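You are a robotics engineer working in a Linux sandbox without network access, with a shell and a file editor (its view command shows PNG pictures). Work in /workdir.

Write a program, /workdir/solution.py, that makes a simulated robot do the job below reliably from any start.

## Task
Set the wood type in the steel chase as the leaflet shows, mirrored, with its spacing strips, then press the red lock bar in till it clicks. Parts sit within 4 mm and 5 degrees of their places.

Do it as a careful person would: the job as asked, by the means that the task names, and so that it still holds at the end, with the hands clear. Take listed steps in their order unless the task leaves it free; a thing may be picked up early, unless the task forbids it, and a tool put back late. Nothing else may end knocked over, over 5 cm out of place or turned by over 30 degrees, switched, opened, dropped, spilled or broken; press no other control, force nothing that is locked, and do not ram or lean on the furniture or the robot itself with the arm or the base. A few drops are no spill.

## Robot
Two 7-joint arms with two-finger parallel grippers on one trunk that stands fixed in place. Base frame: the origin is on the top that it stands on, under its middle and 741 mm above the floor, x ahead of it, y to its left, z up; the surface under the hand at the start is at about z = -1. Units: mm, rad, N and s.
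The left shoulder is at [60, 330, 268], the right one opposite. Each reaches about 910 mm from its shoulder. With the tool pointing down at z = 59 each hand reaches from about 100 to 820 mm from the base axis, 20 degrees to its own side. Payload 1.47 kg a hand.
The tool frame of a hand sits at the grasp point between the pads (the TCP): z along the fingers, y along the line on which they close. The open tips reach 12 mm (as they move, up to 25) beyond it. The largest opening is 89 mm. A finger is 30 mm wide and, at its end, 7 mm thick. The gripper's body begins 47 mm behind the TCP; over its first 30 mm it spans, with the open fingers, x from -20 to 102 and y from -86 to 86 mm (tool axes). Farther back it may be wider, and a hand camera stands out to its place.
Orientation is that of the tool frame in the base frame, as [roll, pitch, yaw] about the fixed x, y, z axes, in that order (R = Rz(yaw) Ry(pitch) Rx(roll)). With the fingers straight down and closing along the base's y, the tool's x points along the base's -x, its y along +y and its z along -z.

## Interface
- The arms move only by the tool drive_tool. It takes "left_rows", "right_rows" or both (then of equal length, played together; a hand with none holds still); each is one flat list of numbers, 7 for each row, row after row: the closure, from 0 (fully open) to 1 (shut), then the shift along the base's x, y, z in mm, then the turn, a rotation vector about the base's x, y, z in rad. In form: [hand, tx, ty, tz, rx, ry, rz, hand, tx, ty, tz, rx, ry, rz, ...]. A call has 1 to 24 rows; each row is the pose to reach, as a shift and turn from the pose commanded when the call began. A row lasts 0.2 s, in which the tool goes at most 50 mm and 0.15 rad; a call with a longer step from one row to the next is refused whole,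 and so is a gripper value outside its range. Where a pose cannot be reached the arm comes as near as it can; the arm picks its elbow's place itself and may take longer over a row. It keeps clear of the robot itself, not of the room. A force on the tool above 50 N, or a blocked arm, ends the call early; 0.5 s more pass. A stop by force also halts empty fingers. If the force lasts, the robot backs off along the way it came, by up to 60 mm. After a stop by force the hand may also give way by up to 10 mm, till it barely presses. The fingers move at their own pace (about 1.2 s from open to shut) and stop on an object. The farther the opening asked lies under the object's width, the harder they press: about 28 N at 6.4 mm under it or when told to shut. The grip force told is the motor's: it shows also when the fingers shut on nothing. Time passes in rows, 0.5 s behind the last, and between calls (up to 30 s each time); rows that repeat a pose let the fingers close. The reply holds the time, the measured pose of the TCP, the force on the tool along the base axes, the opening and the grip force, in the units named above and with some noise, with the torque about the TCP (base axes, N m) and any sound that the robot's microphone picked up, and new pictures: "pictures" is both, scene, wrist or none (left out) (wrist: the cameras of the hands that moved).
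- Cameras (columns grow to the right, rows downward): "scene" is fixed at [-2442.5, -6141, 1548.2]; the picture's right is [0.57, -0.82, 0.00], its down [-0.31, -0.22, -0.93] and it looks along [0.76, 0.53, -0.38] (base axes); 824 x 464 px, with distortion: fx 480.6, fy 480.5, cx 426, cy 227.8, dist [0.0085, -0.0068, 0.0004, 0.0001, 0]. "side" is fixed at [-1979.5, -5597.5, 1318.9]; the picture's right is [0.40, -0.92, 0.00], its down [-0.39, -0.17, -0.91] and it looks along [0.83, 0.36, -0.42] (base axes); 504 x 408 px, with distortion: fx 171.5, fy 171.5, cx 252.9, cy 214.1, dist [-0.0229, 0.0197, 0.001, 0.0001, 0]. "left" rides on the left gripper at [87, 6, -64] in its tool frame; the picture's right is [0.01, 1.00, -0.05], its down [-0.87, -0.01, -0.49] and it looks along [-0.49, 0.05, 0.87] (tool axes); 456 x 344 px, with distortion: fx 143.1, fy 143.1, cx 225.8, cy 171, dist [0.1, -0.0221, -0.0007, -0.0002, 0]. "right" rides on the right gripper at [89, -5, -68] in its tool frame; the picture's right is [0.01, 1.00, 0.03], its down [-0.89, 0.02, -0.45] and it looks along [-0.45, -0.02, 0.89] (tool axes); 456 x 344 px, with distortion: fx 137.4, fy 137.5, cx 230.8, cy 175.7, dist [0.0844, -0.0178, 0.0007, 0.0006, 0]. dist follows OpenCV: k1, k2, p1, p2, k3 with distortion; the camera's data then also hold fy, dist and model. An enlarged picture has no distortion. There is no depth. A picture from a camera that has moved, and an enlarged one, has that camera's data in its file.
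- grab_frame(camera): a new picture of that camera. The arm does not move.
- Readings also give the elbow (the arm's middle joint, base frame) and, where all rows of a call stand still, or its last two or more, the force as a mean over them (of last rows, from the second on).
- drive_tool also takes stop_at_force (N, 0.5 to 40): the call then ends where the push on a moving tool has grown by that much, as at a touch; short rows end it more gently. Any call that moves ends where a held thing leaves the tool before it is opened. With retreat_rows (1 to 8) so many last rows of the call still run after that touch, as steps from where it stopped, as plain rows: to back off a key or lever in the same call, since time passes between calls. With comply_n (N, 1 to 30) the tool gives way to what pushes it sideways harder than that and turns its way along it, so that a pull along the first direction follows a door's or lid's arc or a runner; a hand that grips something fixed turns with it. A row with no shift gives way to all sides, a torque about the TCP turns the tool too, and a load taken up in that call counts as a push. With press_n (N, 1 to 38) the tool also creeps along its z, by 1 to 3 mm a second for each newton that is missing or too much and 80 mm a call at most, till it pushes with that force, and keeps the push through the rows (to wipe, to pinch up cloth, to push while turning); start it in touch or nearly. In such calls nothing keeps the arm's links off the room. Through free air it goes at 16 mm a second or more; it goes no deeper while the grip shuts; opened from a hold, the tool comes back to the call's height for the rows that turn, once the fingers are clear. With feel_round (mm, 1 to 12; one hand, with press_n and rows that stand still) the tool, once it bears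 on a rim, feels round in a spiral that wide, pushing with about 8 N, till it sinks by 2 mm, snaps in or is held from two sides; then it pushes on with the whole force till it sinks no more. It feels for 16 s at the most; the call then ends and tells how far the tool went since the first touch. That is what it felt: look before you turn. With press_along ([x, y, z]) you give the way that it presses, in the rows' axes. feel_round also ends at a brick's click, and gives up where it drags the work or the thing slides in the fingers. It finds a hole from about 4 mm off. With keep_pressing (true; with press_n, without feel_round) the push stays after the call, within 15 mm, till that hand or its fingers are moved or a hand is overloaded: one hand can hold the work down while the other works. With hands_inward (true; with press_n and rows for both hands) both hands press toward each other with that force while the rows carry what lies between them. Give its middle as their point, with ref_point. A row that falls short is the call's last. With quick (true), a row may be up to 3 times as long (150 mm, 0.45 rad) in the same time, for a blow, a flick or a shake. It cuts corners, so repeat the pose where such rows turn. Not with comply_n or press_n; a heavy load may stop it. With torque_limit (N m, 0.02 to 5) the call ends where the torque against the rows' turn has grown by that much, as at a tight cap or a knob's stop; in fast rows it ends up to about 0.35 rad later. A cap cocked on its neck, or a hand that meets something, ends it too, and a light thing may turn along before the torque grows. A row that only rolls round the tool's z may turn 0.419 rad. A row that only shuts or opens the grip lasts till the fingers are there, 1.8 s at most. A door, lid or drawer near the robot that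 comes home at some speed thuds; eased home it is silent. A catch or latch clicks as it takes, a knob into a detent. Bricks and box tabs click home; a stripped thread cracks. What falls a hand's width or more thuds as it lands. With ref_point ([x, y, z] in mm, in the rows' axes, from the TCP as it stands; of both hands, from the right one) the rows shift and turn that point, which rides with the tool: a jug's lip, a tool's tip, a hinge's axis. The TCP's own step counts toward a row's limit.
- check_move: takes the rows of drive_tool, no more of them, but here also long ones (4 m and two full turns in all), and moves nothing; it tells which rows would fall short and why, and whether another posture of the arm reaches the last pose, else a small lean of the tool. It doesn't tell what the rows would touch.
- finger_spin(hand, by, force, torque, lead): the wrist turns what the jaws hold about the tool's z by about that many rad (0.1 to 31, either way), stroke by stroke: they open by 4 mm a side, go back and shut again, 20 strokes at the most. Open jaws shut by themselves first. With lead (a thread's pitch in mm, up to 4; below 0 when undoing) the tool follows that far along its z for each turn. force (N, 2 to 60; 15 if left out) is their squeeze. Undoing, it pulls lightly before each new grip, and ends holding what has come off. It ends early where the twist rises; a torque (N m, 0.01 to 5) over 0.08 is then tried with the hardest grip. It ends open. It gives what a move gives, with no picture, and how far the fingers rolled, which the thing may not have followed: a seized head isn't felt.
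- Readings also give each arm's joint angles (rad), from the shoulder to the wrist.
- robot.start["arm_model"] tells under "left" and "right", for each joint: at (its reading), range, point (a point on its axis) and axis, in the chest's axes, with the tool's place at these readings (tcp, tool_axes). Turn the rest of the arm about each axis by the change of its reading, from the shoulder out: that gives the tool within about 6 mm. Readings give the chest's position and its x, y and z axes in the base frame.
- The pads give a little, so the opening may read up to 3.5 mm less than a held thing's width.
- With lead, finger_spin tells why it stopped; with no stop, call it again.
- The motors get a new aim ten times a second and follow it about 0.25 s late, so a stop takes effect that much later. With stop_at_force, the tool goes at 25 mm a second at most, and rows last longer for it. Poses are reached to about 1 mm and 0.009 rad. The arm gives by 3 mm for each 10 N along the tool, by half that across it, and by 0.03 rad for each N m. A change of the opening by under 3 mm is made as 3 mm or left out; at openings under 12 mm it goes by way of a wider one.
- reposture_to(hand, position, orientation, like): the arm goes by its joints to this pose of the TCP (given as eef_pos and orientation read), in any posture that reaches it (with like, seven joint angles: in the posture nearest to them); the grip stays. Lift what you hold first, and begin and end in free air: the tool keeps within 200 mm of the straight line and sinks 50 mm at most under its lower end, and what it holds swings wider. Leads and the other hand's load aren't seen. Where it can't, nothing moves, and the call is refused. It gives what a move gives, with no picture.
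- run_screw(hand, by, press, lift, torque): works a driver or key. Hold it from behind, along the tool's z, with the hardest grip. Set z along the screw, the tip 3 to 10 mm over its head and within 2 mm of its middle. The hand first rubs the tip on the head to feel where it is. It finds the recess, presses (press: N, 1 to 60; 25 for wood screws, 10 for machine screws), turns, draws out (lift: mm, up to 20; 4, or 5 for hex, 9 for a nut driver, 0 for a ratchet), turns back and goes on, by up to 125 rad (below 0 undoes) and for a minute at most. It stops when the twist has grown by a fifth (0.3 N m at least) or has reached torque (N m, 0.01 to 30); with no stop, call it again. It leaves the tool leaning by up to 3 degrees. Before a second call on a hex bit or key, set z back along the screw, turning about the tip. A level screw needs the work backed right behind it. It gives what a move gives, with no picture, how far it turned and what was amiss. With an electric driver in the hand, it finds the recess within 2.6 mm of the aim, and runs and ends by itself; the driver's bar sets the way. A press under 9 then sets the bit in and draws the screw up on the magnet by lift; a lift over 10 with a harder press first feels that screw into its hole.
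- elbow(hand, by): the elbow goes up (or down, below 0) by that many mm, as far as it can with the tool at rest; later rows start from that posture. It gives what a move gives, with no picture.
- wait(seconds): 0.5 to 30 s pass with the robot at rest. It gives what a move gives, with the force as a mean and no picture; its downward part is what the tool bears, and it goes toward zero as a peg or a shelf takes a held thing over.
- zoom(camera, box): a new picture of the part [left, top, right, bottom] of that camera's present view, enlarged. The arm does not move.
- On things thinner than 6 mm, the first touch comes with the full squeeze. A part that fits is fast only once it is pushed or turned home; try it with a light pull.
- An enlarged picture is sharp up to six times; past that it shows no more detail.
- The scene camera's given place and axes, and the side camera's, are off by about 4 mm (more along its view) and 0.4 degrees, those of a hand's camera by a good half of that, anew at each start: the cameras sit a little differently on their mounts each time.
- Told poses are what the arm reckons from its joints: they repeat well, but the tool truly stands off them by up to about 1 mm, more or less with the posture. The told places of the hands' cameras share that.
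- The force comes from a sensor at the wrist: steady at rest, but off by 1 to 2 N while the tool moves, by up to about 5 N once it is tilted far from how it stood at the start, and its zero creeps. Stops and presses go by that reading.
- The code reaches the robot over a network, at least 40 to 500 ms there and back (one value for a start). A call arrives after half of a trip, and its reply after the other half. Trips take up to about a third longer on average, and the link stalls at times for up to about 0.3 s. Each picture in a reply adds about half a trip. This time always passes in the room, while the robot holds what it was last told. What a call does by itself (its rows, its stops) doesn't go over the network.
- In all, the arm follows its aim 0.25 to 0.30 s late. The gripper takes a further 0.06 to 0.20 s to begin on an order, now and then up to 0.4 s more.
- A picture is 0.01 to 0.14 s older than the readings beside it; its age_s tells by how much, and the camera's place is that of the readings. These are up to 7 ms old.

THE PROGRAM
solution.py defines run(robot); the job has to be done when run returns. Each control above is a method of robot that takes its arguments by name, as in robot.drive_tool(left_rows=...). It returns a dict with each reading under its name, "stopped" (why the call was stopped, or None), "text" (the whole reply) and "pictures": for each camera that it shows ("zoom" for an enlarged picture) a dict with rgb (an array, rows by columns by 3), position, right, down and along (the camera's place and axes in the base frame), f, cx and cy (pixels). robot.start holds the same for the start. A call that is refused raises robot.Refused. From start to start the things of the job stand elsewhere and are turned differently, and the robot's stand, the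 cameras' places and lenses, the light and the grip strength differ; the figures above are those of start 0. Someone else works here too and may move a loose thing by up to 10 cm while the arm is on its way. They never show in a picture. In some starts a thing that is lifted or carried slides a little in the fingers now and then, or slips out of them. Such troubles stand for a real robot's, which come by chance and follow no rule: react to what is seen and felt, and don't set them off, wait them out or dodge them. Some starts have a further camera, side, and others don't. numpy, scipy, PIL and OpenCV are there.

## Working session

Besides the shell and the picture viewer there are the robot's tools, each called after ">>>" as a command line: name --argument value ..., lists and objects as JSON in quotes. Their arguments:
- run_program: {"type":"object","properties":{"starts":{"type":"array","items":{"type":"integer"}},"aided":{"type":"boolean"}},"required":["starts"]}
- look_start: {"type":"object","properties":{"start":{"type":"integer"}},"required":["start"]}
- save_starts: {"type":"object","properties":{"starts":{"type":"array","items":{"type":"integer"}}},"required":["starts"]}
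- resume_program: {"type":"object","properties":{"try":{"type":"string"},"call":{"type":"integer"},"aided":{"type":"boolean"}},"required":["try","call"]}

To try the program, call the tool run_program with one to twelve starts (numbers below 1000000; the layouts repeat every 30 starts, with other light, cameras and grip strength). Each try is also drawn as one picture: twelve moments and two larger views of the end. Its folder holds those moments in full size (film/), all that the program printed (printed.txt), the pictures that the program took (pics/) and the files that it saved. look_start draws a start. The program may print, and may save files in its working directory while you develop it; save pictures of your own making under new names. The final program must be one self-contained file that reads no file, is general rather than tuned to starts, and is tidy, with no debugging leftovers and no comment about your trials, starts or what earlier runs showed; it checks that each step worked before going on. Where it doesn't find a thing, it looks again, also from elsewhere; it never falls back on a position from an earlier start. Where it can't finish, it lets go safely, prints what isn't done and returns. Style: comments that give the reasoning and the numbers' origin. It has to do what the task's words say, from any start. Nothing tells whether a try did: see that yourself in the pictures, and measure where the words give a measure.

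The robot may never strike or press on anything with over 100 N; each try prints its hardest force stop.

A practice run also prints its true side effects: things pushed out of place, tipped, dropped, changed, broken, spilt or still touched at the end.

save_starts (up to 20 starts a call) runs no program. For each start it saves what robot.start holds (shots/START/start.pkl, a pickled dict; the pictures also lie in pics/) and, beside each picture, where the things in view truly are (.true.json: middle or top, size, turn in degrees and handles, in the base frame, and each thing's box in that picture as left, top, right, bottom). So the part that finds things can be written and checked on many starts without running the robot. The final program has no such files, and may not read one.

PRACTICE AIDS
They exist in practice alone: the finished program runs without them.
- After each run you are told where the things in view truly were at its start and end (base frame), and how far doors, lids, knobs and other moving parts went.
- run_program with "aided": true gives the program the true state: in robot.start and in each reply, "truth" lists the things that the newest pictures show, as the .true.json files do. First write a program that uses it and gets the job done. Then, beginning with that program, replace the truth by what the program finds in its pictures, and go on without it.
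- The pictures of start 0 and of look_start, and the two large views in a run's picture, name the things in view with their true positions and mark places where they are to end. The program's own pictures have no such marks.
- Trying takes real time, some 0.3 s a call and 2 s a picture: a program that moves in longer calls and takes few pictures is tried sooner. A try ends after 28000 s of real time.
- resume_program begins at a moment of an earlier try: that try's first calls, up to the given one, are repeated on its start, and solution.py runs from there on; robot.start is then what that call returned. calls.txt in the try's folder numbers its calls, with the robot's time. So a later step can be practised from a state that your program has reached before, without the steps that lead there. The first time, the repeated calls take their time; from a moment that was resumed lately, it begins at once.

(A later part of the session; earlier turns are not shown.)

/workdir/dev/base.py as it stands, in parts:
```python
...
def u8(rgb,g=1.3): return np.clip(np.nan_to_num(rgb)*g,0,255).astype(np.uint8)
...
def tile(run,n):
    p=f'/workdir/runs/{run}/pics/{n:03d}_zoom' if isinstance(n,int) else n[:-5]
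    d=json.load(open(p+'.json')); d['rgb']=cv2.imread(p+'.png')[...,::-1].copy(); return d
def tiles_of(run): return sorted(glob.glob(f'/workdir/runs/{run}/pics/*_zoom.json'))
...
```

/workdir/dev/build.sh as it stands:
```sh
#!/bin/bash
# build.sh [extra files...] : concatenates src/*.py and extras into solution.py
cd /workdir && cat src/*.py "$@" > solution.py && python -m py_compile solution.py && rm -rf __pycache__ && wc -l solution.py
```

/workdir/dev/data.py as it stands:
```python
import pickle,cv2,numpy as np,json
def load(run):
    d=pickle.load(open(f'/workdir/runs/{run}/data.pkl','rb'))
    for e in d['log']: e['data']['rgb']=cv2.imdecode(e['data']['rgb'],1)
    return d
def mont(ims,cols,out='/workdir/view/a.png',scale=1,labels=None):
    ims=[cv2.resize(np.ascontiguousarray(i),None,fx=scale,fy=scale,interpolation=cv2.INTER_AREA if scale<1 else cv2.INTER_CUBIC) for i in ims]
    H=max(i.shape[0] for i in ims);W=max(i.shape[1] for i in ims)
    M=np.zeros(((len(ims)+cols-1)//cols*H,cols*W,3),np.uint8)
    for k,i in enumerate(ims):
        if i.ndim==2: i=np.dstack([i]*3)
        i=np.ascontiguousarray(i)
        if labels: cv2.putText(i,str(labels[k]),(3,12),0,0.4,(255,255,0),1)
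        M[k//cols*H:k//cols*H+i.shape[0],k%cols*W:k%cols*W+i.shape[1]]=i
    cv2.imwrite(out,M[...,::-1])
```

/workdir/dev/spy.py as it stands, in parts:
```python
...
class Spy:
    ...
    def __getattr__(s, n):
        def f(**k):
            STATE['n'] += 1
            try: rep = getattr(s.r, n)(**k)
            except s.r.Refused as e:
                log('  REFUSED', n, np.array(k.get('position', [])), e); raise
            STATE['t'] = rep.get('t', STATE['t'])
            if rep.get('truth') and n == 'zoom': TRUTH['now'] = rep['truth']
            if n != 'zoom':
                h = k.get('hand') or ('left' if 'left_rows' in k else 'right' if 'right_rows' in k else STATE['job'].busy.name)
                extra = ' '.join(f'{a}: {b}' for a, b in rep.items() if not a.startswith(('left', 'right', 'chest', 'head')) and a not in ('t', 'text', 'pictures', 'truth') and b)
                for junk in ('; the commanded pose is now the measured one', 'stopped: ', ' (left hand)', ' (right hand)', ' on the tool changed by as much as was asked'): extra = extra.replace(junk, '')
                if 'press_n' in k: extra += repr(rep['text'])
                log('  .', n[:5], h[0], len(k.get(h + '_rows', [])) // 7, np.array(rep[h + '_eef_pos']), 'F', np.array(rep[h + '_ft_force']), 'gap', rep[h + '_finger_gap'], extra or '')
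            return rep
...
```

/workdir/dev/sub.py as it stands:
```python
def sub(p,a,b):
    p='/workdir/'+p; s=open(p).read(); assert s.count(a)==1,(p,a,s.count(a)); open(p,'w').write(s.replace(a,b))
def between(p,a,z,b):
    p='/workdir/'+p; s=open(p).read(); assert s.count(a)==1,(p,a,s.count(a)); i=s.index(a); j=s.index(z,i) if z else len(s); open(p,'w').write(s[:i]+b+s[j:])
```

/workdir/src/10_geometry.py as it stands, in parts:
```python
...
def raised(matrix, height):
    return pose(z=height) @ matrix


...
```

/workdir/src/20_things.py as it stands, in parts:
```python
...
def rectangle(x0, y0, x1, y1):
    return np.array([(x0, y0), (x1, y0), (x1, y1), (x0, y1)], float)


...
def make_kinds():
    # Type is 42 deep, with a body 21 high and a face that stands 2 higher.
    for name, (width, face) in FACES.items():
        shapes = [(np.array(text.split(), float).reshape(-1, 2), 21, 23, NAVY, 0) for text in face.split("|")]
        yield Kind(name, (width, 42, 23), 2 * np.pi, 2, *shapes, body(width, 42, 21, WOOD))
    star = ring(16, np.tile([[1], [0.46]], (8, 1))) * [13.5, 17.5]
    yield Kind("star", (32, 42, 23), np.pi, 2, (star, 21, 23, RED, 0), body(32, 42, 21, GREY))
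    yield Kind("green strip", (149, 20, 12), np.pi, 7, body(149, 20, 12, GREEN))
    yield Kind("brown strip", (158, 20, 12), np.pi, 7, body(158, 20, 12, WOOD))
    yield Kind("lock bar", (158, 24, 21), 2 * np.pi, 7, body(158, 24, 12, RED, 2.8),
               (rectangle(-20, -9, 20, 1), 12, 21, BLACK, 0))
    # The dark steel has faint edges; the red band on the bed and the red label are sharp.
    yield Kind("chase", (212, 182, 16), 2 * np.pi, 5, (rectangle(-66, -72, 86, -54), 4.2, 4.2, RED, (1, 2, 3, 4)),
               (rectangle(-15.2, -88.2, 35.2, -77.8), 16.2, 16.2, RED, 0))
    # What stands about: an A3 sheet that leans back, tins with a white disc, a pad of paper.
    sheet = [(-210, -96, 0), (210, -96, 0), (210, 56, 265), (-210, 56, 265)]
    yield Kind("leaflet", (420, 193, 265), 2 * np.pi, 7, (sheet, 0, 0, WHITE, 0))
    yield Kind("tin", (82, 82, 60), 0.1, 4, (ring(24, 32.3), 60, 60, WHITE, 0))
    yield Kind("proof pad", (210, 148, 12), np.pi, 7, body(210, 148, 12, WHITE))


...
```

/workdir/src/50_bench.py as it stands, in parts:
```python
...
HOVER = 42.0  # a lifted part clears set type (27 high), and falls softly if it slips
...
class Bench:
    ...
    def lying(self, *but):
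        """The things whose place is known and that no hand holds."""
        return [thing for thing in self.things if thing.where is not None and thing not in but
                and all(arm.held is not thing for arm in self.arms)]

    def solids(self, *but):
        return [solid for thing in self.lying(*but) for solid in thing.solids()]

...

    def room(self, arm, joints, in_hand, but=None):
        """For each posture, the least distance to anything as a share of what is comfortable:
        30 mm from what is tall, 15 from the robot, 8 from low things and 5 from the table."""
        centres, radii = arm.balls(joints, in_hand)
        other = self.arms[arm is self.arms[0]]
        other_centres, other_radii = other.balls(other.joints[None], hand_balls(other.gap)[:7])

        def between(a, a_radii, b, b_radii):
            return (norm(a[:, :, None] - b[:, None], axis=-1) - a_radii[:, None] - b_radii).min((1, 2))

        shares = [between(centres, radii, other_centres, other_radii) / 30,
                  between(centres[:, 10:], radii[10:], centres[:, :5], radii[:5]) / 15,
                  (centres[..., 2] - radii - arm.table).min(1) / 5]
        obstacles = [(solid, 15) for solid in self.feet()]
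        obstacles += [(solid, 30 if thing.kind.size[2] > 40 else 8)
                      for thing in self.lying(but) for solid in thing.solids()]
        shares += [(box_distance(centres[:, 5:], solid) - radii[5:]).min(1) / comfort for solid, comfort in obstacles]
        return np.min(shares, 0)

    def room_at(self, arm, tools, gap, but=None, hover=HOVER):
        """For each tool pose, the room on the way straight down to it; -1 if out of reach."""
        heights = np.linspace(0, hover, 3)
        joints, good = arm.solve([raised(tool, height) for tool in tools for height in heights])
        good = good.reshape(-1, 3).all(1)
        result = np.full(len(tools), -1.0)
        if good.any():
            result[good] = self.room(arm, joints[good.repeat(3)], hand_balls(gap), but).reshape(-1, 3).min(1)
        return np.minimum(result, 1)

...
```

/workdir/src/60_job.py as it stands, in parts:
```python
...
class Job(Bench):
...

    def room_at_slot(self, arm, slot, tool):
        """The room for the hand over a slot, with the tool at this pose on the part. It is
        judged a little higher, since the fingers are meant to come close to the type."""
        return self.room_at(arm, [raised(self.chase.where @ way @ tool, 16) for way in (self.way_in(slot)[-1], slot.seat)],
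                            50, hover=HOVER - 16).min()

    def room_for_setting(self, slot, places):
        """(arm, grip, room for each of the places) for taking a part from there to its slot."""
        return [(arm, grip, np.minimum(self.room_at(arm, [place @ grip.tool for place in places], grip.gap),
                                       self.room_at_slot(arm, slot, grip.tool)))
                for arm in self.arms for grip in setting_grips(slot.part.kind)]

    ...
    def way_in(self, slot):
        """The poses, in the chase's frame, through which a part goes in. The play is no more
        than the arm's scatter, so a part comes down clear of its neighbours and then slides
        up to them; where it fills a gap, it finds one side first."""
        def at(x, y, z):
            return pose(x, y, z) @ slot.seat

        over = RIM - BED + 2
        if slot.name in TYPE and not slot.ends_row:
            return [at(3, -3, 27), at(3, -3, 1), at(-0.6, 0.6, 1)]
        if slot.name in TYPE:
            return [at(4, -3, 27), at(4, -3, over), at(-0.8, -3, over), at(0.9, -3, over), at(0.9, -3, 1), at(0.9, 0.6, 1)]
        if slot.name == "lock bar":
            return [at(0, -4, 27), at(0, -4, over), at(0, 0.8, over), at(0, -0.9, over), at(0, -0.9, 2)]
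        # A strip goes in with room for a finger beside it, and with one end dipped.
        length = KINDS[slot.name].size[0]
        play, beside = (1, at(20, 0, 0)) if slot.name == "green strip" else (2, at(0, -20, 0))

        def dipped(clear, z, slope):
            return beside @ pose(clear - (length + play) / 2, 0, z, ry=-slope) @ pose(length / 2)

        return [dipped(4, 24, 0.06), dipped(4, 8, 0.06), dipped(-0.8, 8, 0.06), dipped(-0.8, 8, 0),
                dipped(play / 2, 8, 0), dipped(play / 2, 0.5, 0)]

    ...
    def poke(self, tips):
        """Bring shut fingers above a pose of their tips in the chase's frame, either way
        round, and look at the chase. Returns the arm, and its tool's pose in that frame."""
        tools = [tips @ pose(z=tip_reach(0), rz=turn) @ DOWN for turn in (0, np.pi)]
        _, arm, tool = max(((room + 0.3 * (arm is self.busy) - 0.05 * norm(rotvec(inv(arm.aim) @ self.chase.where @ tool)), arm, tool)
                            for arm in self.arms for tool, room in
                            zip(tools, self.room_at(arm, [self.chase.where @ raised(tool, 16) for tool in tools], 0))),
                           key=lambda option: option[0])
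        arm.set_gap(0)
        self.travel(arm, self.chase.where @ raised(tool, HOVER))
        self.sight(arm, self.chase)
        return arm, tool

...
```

```bash
cd /workdir && dev/lg 014_start3 131 142;  dev/lg 014_start7 137 166 | grep -v drive
```

```text
[131 240] sight l chase [241.24 -44.97 -8.62] [3. -0. 2984.] score 1.00 weak 1.00 seen 1.00 err [-0.75 0.02 0.38] -0.0deg tilt 0 
[132 240] sight l brown strip [224.09 -87.82 -5.22] [2. -1. 2985.] score 0.97 weak 0.93 seen 1.00 err [-0.9 0.17 -0.22] 0.0deg tilt 0 MISFIT [0.23 -19.99 -0.62 0.04 0.04]
[132 240] push_home brown strip
[133 242] . drive l 2 [224.3 -87.4 65.8] F [-0.2 0.3 0.2] gap 0.0 
[135 244] sight l chase [241.16 -45.13 -8.96] [2. 0. 2984.] score 1.00 weak 1.00 seen 1.00 err [-0.82 -0.13 0.04] -0.0deg tilt 0 
[136 247] . drive l 9 [226.8 -67.3 25.2] F [-0.1 0.6 0.3] gap 0.0 
[137 250] . drive l 8 [224.4 -89. 25.1] F [-0.1 0.5 0.3] gap 0.0 
[138 253] . drive l 12 [223.6 -91.1 24.7] F [-0.1 1.8 0.4] gap 0.0 stopped in row 12: the force; the commanded pose now lies on the row's line, as far along as the tool got stopped in row 12: the forc
[139 254] . drive l 1 [223.8 -87.5 26.3] F [0.1 0.5 0.3] gap 0.0 
[140 256] . drive l 3 [223.7 -87.1 77.8] F [-0.1 0.5 0.3] gap 0.0 
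[141 256] sight l chase [241.17 -45.12 -8.88] [2. 1. 2984.] score 1.00 weak 1.00 seen 1.00 err [-0.82 -0.12 0.12] -0.0deg tilt 0 
[142 256] sight l brown strip [220.78 -106.84 -5.77] [-0. 0. -158.] score 1.00 weak 1.00 seen 0.59 err [-0.22 0.16 -0.77] -0.0deg tilt 0 MISFIT [0.49 -0.85 -0.94 -0.03 0.07]
[142 256] pick Y
[142 256] grip left tilt 0.0 width 42 [-0. -0. 37.39]
 File "solution.py", line 1332, in run
 try: _run(Spy(robot))
 ~~~~^^^^^^^^^^^^
 File "solution.py", line 1256, in run
 Job(robot).work()
 ~~~~~~~~~~~~~~~^^
 File "solution.py", line 1250, in work
 self.insist(partial(self.advance, slot), 14)
 ~~~~~~~~~~~^^^^^^^^^^^^^^^^^^^^^^^^^^^^^^^^^
 File "solution.py", line 1230, in insist
 if step() is not False:
 ~~~~^^
 File "solution.py", line 1203, in advance
 (self.set_in if self.can_set(arm, slot) else self.set_aside)(arm, slot)
 ~~~~~~~~~~~~~~~~~~~~~~~~~~~~~~~~~~~~~~~~~~~~~~~~~~~~~~~~~~~~^^^^^^^^^^^
 File "solution.py", line 1294, in new
 try: r = old(self, *a, **k)
 ~~~^^^^^^^^^^^^^^^
 File "solution.py", line 1093, in set_aside
 raise GiveUp(f"there is no free place from which the {slot.name} can be set")
<run_path>.GiveUp: there is no free place from which the brown strip can be set

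[137 201] sight l chase [308.68 167.5 -1.63] [0. 3. -1814.] score 1.00 weak 1.00 seen 1.00 err [0.69 -0.52 0.37] 0.1deg tilt 0 
[138 201] sight l brown strip [368.27 141.64 1.87] [1. 6. -1810.] score 1.00 weak 1.00 seen 0.72 err [0.28 -0.39 -0.13] 0.3deg tilt 0 MISFIT [0.76 -0.95 -0.35 0.21 0.13]
[138 201] pick Y
[138 201] grip left tilt -0.45 width 36.0 [-0. -10.62 34.51]
[141 209] sight l Y [225.91 330.94 -1.6 ] [0. 1. 2692.] score 1.00 weak 1.00 seen 1.00 err [-0.08 -0.06 -0.1 ] 0.2deg tilt 0 
[145 215] held Y tips [-0.02 -0.78 12.78] axis [4.95 429.7 ] yaw 903 score 1.00 weak 1.00 seen 0.79 err [0.58 0.67 -0.06] 0.0deg tilt 0
[145 215] set_aside left Y
[146 215] REFUSED reposture_to [291.32 360.44 75.02] it found no way there; nothing moved
[147 215] REFUSED reposture_to [291.32 360.44 75.14] it found no way there; nothing moved
[152 225] held Y tips [-0.06 -1.35 12.97] axis [5.34 425.99] yaw 905 score 1.00 weak 1.00 seen 0.79 err [0.39 0.31 0.03] 0.2deg tilt 0
[155 231] pick Y
[155 231] grip left tilt 0.0 width 42 [0. 0. 37.39]
[158 235] sight l Y [349.96 400.41 -1.53] [-4. 0. -2.] score 0.99 weak 0.98 seen 1.00 err [-0.04 0.46 -0.03] -0.1deg tilt 0 
[162 241] held Y tips [1.27 -0.05 14.46] axis [14.22 -1.26] yaw -2 score 0.98 weak 0.92 seen 0.79 err [-1.34 -0.15 -0.63] 0.1deg tilt 0
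[162 241] set_in left Y
[164 244] sight l chase [308.86 168.1 -2.05] [-1. 3. -1809.] score 1.00 weak 1.00 seen 0.86 err [0.87 0.09 -0.05] 0.4deg tilt 0 
[165 244] held Y tips [2.02 0.03 14.47] axis [14.99 -1.47] yaw -2 score 0.99 weak 0.98 seen 0.79 err [0.14 1.05 -0.65] -0.0deg tilt 1
 File "solution.py", line 1332, in run
 try: _run(Spy(robot))
 ~~~~^^^^^^^^^^^^
 File "solution.py", line 1256, in run
 Job(robot).work()
 ~~~~~~~~~~~~~~~^^
 File "solution.py", line 1250, in work
 self.insist(partial(self.advance, slot), 14)
 ~~~~~~~~~~~^^^^^^^^^^^^^^^^^^^^^^^^^^^^^^^^^
 File "solution.py", line 1230, in insist
 if step() is not False:
 ~~~~^^
 File "solution.py", line 1203, in advance
 (self.set_in if self.can_set(arm, slot) else self.set_aside)(arm, slot)
 ~~~~~~~~~~~~~~~~~~~~~~~~~~~~~~~~~~~~~~~~~~~~~~~~~~~~~~~~~~~~^^^^^^^^^^^
 File "solution.py", line 1294, in new
 try: r = old(self, *a, **k)
 ~~~^^^^^^^^^^^^^^^
 File "solution.py", line 1093, in set_aside
 raise GiveUp(f"there is no free place from which the {slot.name} can be set")
<run_path>.GiveUp: there is no free place from which the brown strip can be set
```

```bash
cd /workdir/dev && python - <<'EOF'
from base import *
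F=tiles_of('014_start3');G=tiles_of('014_start7')
mont([u8(tile('',f)['rgb'],1.5) for f in F[-6:-2]+G[-4:-2]],3)
EOF
```

```text
(no output)
```

View /workdir/view/a.png

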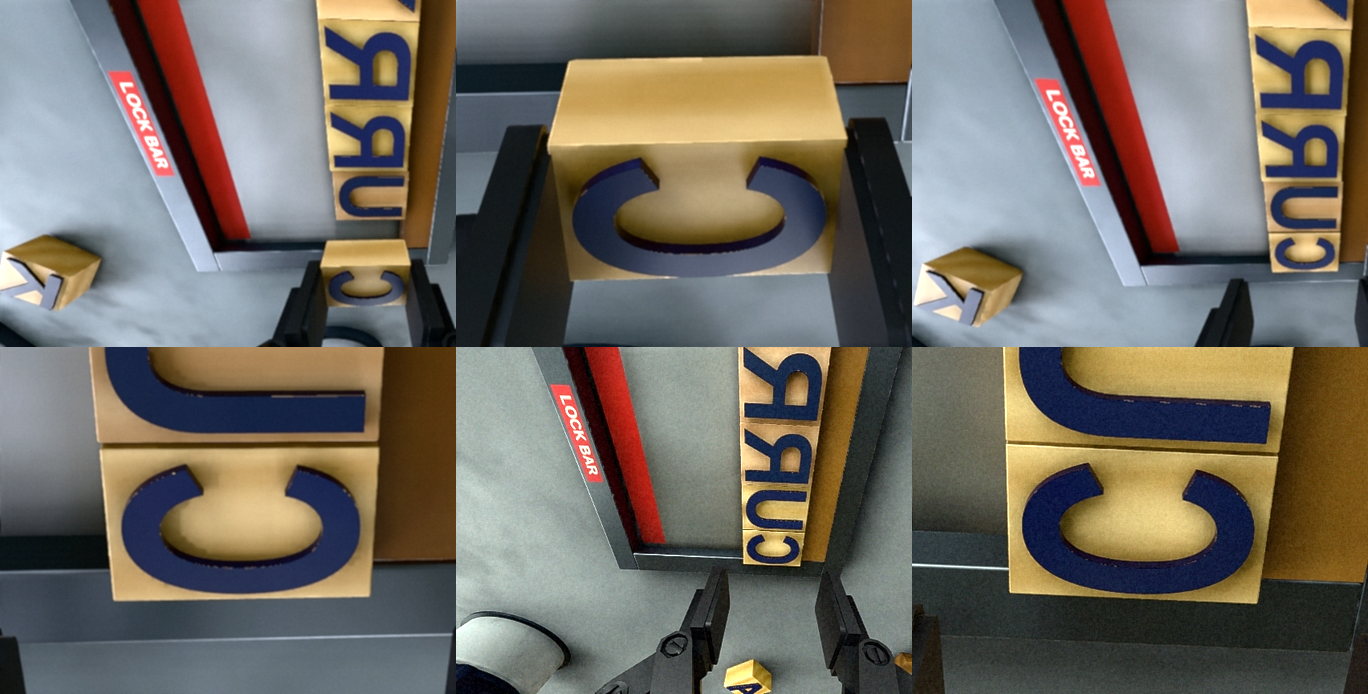

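```bash
cd /workdir/dev && python - <<'EOF'
from sub import *
sub('src/50_bench.py',"def room(self, arm, joints, in_hand, but=None):","def room(self, arm, joints, in_hand, but=()):")
sub('src/50_bench.py',"for thing in self.lying(but) for solid","for thing in self.lying(*but) for solid")
sub('src/50_bench.py',"gap, but=None, hover=HOVER):","gap, but=(), hover=HOVER):")
between('src/60_job.py','    def room_at_slot','    def room_for_setting','''    def room_at_slot(self, arm, slot, tool):
        """The room for the hand at a slot, with the tool at this pose on the part. The chase
        and the parts don't count: the fingers are meant to come close to them."""
        tools = [self.chase.where @ way @ tool for way in (self.way_in(slot)[-1], slot.seat)]
        return self.room_at(arm, tools, 50, [self.chase, *self.parts]).min()

''')
sub('src/60_job.py',"self.room_at(arm, [self.chase.where @ raised(tool, 16) for tool in tools], 0)","self.room_at(arm, self.chase.where @ tools, 0, [self.chase, *self.parts])")
sub('src/60_job.py',"[at(3, -3, 27), at(3, -3, 1), at(-0.6, 0.6, 1)]","[at(3, -3, 27), at(3, -3, 2), at(-0.6, 0.6, 2), at(-0.3, 0.3, 1)]")
sub('src/60_job.py',"at(0.9, -3, 1), at(0.9, 0.6, 1)]","at(0.9, -3, 2), at(0.9, 0.6, 2), at(0.9, 0.3, 1)]")
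sub('src/20_things.py',"rectangle(-66, -72, 86, -54)","rectangle(-66, -71.5, 86, -53.5)")
sub('src/20_things.py',"rectangle(-15.2, -88.2, 35.2, -77.8)","rectangle(-15.2, -87.7, 35.2, -77.3)")
sub('dev/spy.py',"for junk in ('; the commanded pose is now the measured one', ","if 'stopped' in extra: extra = rep['stopped'].split(';')[0] + ' '.join(f' {a}: {b}' for a, b in rep.items() if 'sound' in a or 'heard' in a)\n                for junk in (")
EOF
./build.sh dev/spy.py
```

```text
1336 solution.py
```

>>> run_program --starts '[3,7,2,12]' --aided true

```text
start 3: the program ran to its end; ended at 960 s after 533 calls; force stops 0; side effects: type lock is still touched; picture: runs/015_start3/film.png
truly, at the start (base frame, mm): steel chase middle [241.0, -45.0, -1.0], turned 171.0 degrees; green spacing strip middle [269.0, 427.0, -3.0], turned 130.0 degrees; brown spacing strip middle [538.0, 267.0, -3.0], turned -99.0 degrees; brown spacing strip middle [393.0, -245.0, -3.0], turned -86.0 degrees; wood letter c middle [430.0, 314.0, 2.0], turned -31.0 degrees; wood letter u middle [134.0, -164.0, 2.0], turned 157.0 degrees; wood letter r middle [278.0, 237.0, 2.0], turned 20.0 degrees; wood letter r middle [419.0, 229.0, 2.0], turned 37.0 degrees; wood letter y middle [404.0, 71.0, 2.0], turned -91.0 degrees; wood letter w middle [463.0, -142.0, 2.0], turned -36.0 degrees; wood letter e middle [312.0, -516.0, 2.0], turned 50.0 degrees; wood letter e middle [266.0, -380.0, 2.0], turned 15.0 degrees; wood letter k middle [165.0, 165.0, 2.0], turned -140.0 degrees; star block middle [286.0, 172.0, 2.0], turned -120.0 degrees; leaflet middle [638.0, -159.0, 123.0], turned -99.0 degrees; wood letter t middle [324.0, -296.0, 2.0], turned -101.0 degrees
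truly, at the end (base frame, mm): steel chase middle [242.0, -45.0, -1.0], turned 171.0 degrees; green spacing strip middle [320.0, -58.0, 1.0], turned 171.0 degrees; brown spacing strip middle [231.0, -46.0, 1.0], turned 171.0 degrees; brown spacing strip middle [221.0, -107.0, 1.0], turned 171.0 degrees; wood letter c middle [162.0, -67.0, 6.0], turned 171.0 degrees; wood letter u middle [192.0, -71.0, 6.0], turned 171.0 degrees; wood letter r middle [254.0, -81.0, 6.0], turned 171.0 degrees; wood letter r middle [222.0, -76.0, 6.0], turned 171.0 degrees; wood letter y middle [287.0, -87.0, 6.0], turned 171.0 degrees; wood letter w middle [181.0, -7.0, 6.0], turned 171.0 degrees; wood letter e middle [214.0, -12.0, 6.0], turned 171.0 degrees; wood letter e middle [238.0, -16.0, 6.0], turned 171.0 degrees; wood letter k middle [267.0, -20.0, 6.0], turned 171.0 degrees; star block middle [299.0, -25.0, 6.0], turned -9.0 degrees; lock bar middle [244.0, -47.0, 179.0], turned -123.0 degrees; wood letter a middle [263.0, -238.0, 2.0], turned -73.0 degrees
Trying again: the left arm has no clear way.
Trying again: the left arm has no clear way.
Trying again: the left arm has no clear way.
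Trying again: the left arm has no clear way.
Trying again: the left arm has no clear way.
Trying again: the left arm has no clear way.
Trying again: the left arm has no clear way.
Trying again: there is no room for this grip on the lock bar.
Trying again: the lock bar was 0 mm from where it was expected.
Trying again: there is no room for this grip on the lock bar.
Trying again: the lock bar isn't seen in the fingers.
Trying again: the lock bar isn't seen in the fingers.
Trying again: the fingers met something on the way down to the lock bar.
Trying again: the chase was 0 mm from where it was expected.
Trying again: the chase was 0 mm from where it was expected.
Trying again: the chase was 0 mm from where it was expected.
Trying again: the chase was 0 mm from where it was expected.
Trying again: the chase was 0 mm from where it was expected.
Trying again: the chase was 0 mm from where it was expected.
CRASH ).work()
    ~~~~~~~~~~~~~~~^^
  File "solution.py", line 1250, in work
    self.insist(partial(self.advance, slot), 14)
    ~~~~~~~~~~~^^^^^^^^^^^^^^^^^^^^^^^^^^^^^^^^^
  File "solution.py", line 1234, in insist
    raise GiveUp("a step failed too often")
<run_path>.GiveUp: a step failed too often

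set 13 real 913 cpu 63

start 7: the program ran to its end; ended at 763 s after 583 calls; force stops 1, the hardest at 50 N; side effects: none; picture: runs/015_start7/film.png
truly, at the start (base frame, mm): steel chase middle [308.0, 168.0, 6.0], turned -104.0 degrees; green spacing strip middle [282.0, 631.0, 4.0], turned -117.0 degrees; brown spacing strip middle [476.0, 356.0, 4.0], turned -117.0 degrees; brown spacing strip middle [507.0, -138.0, 4.0], turned -27.0 degrees; wood letter c middle [265.0, 412.0, 10.0], turned 129.0 degrees; wood letter u middle [497.0, 232.0, 10.0], turned 3.0 degrees; wood letter r middle [373.0, -266.0, 10.0], turned 164.0 degrees; wood letter y middle [226.0, 331.0, 10.0], turned 154.0 degrees; wood letter w middle [432.0, 548.0, 10.0], turned -83.0 degrees; wood letter e middle [472.0, 78.0, 10.0], turned 153.0 degrees; wood letter e middle [476.0, -31.0, 10.0], turned -19.0 degrees; star block middle [328.0, 320.0, 10.0], turned 175.0 degrees; lock bar middle [203.0, -316.0, 9.0], turned 130.0 degrees; leaflet middle [649.0, 92.0, 131.0], turned -100.0 degrees; wood letter a middle [255.0, -103.0, 10.0], turned -68.0 degrees; wood letter t middle [335.0, -210.0, 10.0], turned -42.0 degrees
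truly, at the end (base frame, mm): steel chase middle [308.0, 168.0, 6.0], turned -104.0 degrees; green spacing strip middle [327.0, 245.0, 8.0], turned 76.0 degrees; brown spacing strip middle [369.0, 142.0, 8.0], turned 76.0 degrees; brown spacing strip middle [308.0, 157.0, 8.0], turned -104.0 degrees; wood letter c middle [323.0, 87.0, 14.0], turned -104.0 degrees; wood letter u middle [330.0, 116.0, 14.0], turned -104.0 degrees; wood letter w middle [265.0, 110.0, 14.0], turned -104.0 degrees; wood letter e middle [279.0, 167.0, 14.0], turned -104.0 degrees; wood letter e middle [273.0, 143.0, 14.0], turned -104.0 degrees; star block middle [294.0, 227.0, 14.0], turned -104.0 degrees; lock bar middle [203.0, -316.0, 9.0], turned 130.0 degrees; wood letter t middle [335.0, -210.0, 10.0], turned -42.0 degrees; proof pad middle [597.0, -320.0, 4.0], turned -91.0 degrees
Trying again: the fingers met something on the way down to the green strip.
Trying again: the green strip was 63 mm from where it was expected.
Trying again: the chase was 1 mm from where it was expected.
Trying again: the R slipped out of the fingers.
Trying again: the chase was 0 mm from where it was expected.
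Trying again: the chase was 0 mm from where it was expected.
Trying again: the chase was 0 mm from where it was expected.
Trying again: the chase was 0 mm from where it was expected.
Trying again: the chase was 0 mm from where it was expected.
Trying again: the chase was 0 mm from where it was expected.
Trying again: the chase was 0 mm from where it was expected.
Trying again: the chase was 0 mm from where it was expected.
Trying again: the chase was 0 mm from where it was expected.
Trying again: the star slipped out of the fingers.
Trying again: the K caught on something.
Trying again: the left arm has no clear way.
Trying again: the left arm has no clear way.
Trying again: the left arm has no clear way.
Trying again: the left arm has no clear way.
Trying again: the left arm has no clear way.
Trying again: the left arm has no clear way.
Trying again: the left arm has no clear way.
Trying again: the left arm has no clear way.
Trying again: the left arm has no clear way.
Trying again: the left arm has no clear way.
Trying again: the left arm has no clear way.
Trying again: the left arm has no clear way.
Trying again: the left arm has no clear way.
Trying again: the left arm has no clear way.
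CRASH ).work()
    ~~~~~~~~~~~~~~~^^
  File "solution.py", line 1250, in work
    self.insist(partial(self.advance, slot), 14)
    ~~~~~~~~~~~^^^^^^^^^^^^^^^^^^^^^^^^^^^^^^^^^
  File "solution.py", line 1234, in insist
    raise GiveUp("a step failed too often")
<run_path>.GiveUp: a step failed too often

set 13 real 731 cpu 64

start 2: the program ran to its end; ended at 468 s after 250 calls; force stops 0; side effects: type c is still touched; picture: runs/015_start2/film.png
truly, at the start (base frame, mm): steel chase middle [288.0, 72.0, -1.0], turned -92.0 degrees; green spacing strip middle [508.0, -241.0, -3.0], turned -23.0 degrees; brown spacing strip middle [359.0, 488.0, -3.0], turned -3.0 degrees; brown spacing strip middle [355.0, 242.0, -3.0], turned -1.0 degrees; wood letter r middle [514.0, -391.0, 3.0], turned 96.0 degrees; wood letter r middle [356.0, -158.0, 3.0], turned 108.0 degrees; wood letter y middle [361.0, 314.0, 3.0], turned 77.0 degrees; wood letter e middle [301.0, -253.0, 3.0], turned -90.0 degrees; wood letter e middle [449.0, -108.0, 3.0], turned 18.0 degrees; wood letter k middle [247.0, 323.0, 3.0], turned 73.0 degrees; lock bar middle [356.0, -377.0, 2.0], turned 58.0 degrees; leaflet middle [595.0, 79.0, 124.0], turned -76.0 degrees; red poster ink tin middle [614.0, 378.0, 21.0], turned -146.0 degrees; navy poster ink tin middle [553.0, 533.0, 21.0], turned -137.0 degrees; wood letter t middle [404.0, -239.0, 3.0], turned -105.0 degrees; wood letter a middle [277.0, -177.0, 3.0], turned -44.0 degrees
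truly, at the end (base frame, mm): steel chase middle [288.0, 72.0, -1.0], turned -92.0 degrees; green spacing strip middle [290.0, 152.0, 1.0], turned -92.0 degrees; brown spacing strip middle [359.0, 488.0, -3.0], turned -3.0 degrees; brown spacing strip middle [352.0, 60.0, 1.0], turned 88.0 degrees; wood letter c middle [138.0, 98.0, 39.0], turned 90.0 degrees; wood letter u middle [320.0, 26.0, 7.0], turned -92.0 degrees; wood letter r middle [321.0, 57.0, 7.0], turned -92.0 degrees; wood letter y middle [323.0, 123.0, 7.0], turned -92.0 degrees; wood letter e middle [301.0, -253.0, 3.0], turned -90.0 degrees; wood letter e middle [449.0, -108.0, 3.0], turned 18.0 degrees; wood letter k middle [247.0, 323.0, 3.0], turned 73.0 degrees; lock bar middle [356.0, -377.0, 2.0], turned 58.0 degrees; wood letter a middle [277.0, -177.0, 3.0], turned -44.0 degrees; wood letter t middle [404.0, -239.0, 3.0], turned -105.0 degrees
Trying again: the chase was 1 mm from where it was expected.
Trying again: the green strip was 1 mm from where it was expected.
Trying again: the C isn't seen in the fingers.
Trying again: something lay where the C was to be laid down.
Trying again: something lay where the C was to be laid down.
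Trying again: the C isn't seen in the fingers.
Trying again: the left arm has no clear way.
Trying again: the left arm has no clear way.
Trying again: the left arm has no clear way.
Trying again: the left arm has no clear way.
Trying again: the left arm has no clear way.
Trying again: the left arm has no clear way.
Trying again: the left arm has no clear way.
Trying again: the left arm has no clear way.
Trying again: the left arm has no clear way.
Trying again: the left arm has no clear way.
CRASH ).work()
    ~~~~~~~~~~~~~~~^^
  File "solution.py", line 1250, in work
    self.insist(partial(self.advance, slot), 14)
    ~~~~~~~~~~~^^^^^^^^^^^^^^^^^^^^^^^^^^^^^^^^^
  File "solution.py", line 1234, in insist
    raise GiveUp("a step failed too often")
<run_path>.GiveUp: a step failed too often

set 6 real 470 cpu 51

start 12: the program ran to its end; ended at 648 s after 419 calls; force stops 1, the hardest at 50 N; side effects: type e is still touched; picture: runs/015_start12/film.png
truly, at the start (base frame, mm): steel chase middle [274.0, -132.0, 7.0], turned -70.0 degrees; green spacing strip middle [305.0, 372.0, 5.0], turned -162.0 degrees; brown spacing strip middle [375.0, 175.0, 5.0], turned -151.0 degrees; brown spacing strip middle [478.0, -344.0, 5.0], turned 128.0 degrees; wood letter r middle [344.0, 414.0, 11.0], turned 32.0 degrees; wood letter y middle [422.0, 67.0, 11.0], turned 20.0 degrees; wood letter e middle [310.0, 62.0, 11.0], turned -17.0 degrees; wood letter e middle [492.0, -462.0, 11.0], turned 42.0 degrees; wood letter k middle [434.0, -76.0, 11.0], turned -97.0 degrees; lock bar middle [407.0, -480.0, 10.0], turned -91.0 degrees; wood letter t middle [381.0, -346.0, 11.0], turned -85.0 degrees; leaflet middle [622.0, 5.0, 132.0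], turned -87.0 degrees; wood letter a middle [295.0, -354.0, 11.0], turned -33.0 degrees; proof pad middle [664.0, -538.0, 5.0], turned -29.0 degrees; red poster ink tin middle [636.0, 290.0, 29.0], turned -134.0 degrees
truly, at the end (base frame, mm): steel chase middle [275.0, -132.0, 7.0], turned -70.0 degrees; green spacing strip middle [248.0, -57.0, 9.0], turned 110.0 degrees; brown spacing strip middle [280.0, -140.0, 9.0], turned 110.0 degrees; brown spacing strip middle [339.0, -120.0, 9.0], turned 110.0 degrees; wood letter c middle [331.0, -191.0, 15.0], turned -70.0 degrees; wood letter u middle [321.0, -163.0, 15.0], turned -70.0 degrees; wood letter r middle [311.0, -134.0, 15.0], turned -70.0 degrees; wood letter r middle [300.0, -104.0, 15.0], turned -70.0 degrees; wood letter y middle [289.0, -72.0, 15.0], turned -70.0 degrees; wood letter w middle [188.0, -403.0, 11.0], turned -173.0 degrees; wood letter e middle [249.0, -149.0, 66.0], turned -70.0 degrees; wood letter e middle [492.0, -462.0, 11.0], turned 42.0 degrees; wood letter k middle [241.0, -122.0, 15.0], turned -70.0 degrees; star block middle [230.0, -91.0, 15.0], turned 110.0 degrees; lock bar middle [407.0, -480.0, 10.0], turned -91.0 degrees; wood letter a middle [295.0, -354.0, 11.0], turned -33.0 degrees
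Trying again: the E caught on something.
Trying again: the E caught on something.
Trying again: the E caught on something.
Trying again: the E caught on something.
Trying again: the E caught on something.
Trying again: the E caught on something.
Trying again: the E caught on something.
Trying again: the E caught on something.
Trying again: the E slid in the fingers.
Trying again: the E caught on something.
Trying again: the E caught on something.
CRASH ).work()
    ~~~~~~~~~~~~~~~^^
  File "solution.py", line 1250, in work
    self.insist(partial(self.advance, slot), 14)
    ~~~~~~~~~~~^^^^^^^^^^^^^^^^^^^^^^^^^^^^^^^^^
  File "solution.py", line 1234, in insist
    raise GiveUp("a step failed too often")
<run_path>.GiveUp: a step failed too often

set 10 real 637 cpu 50
```

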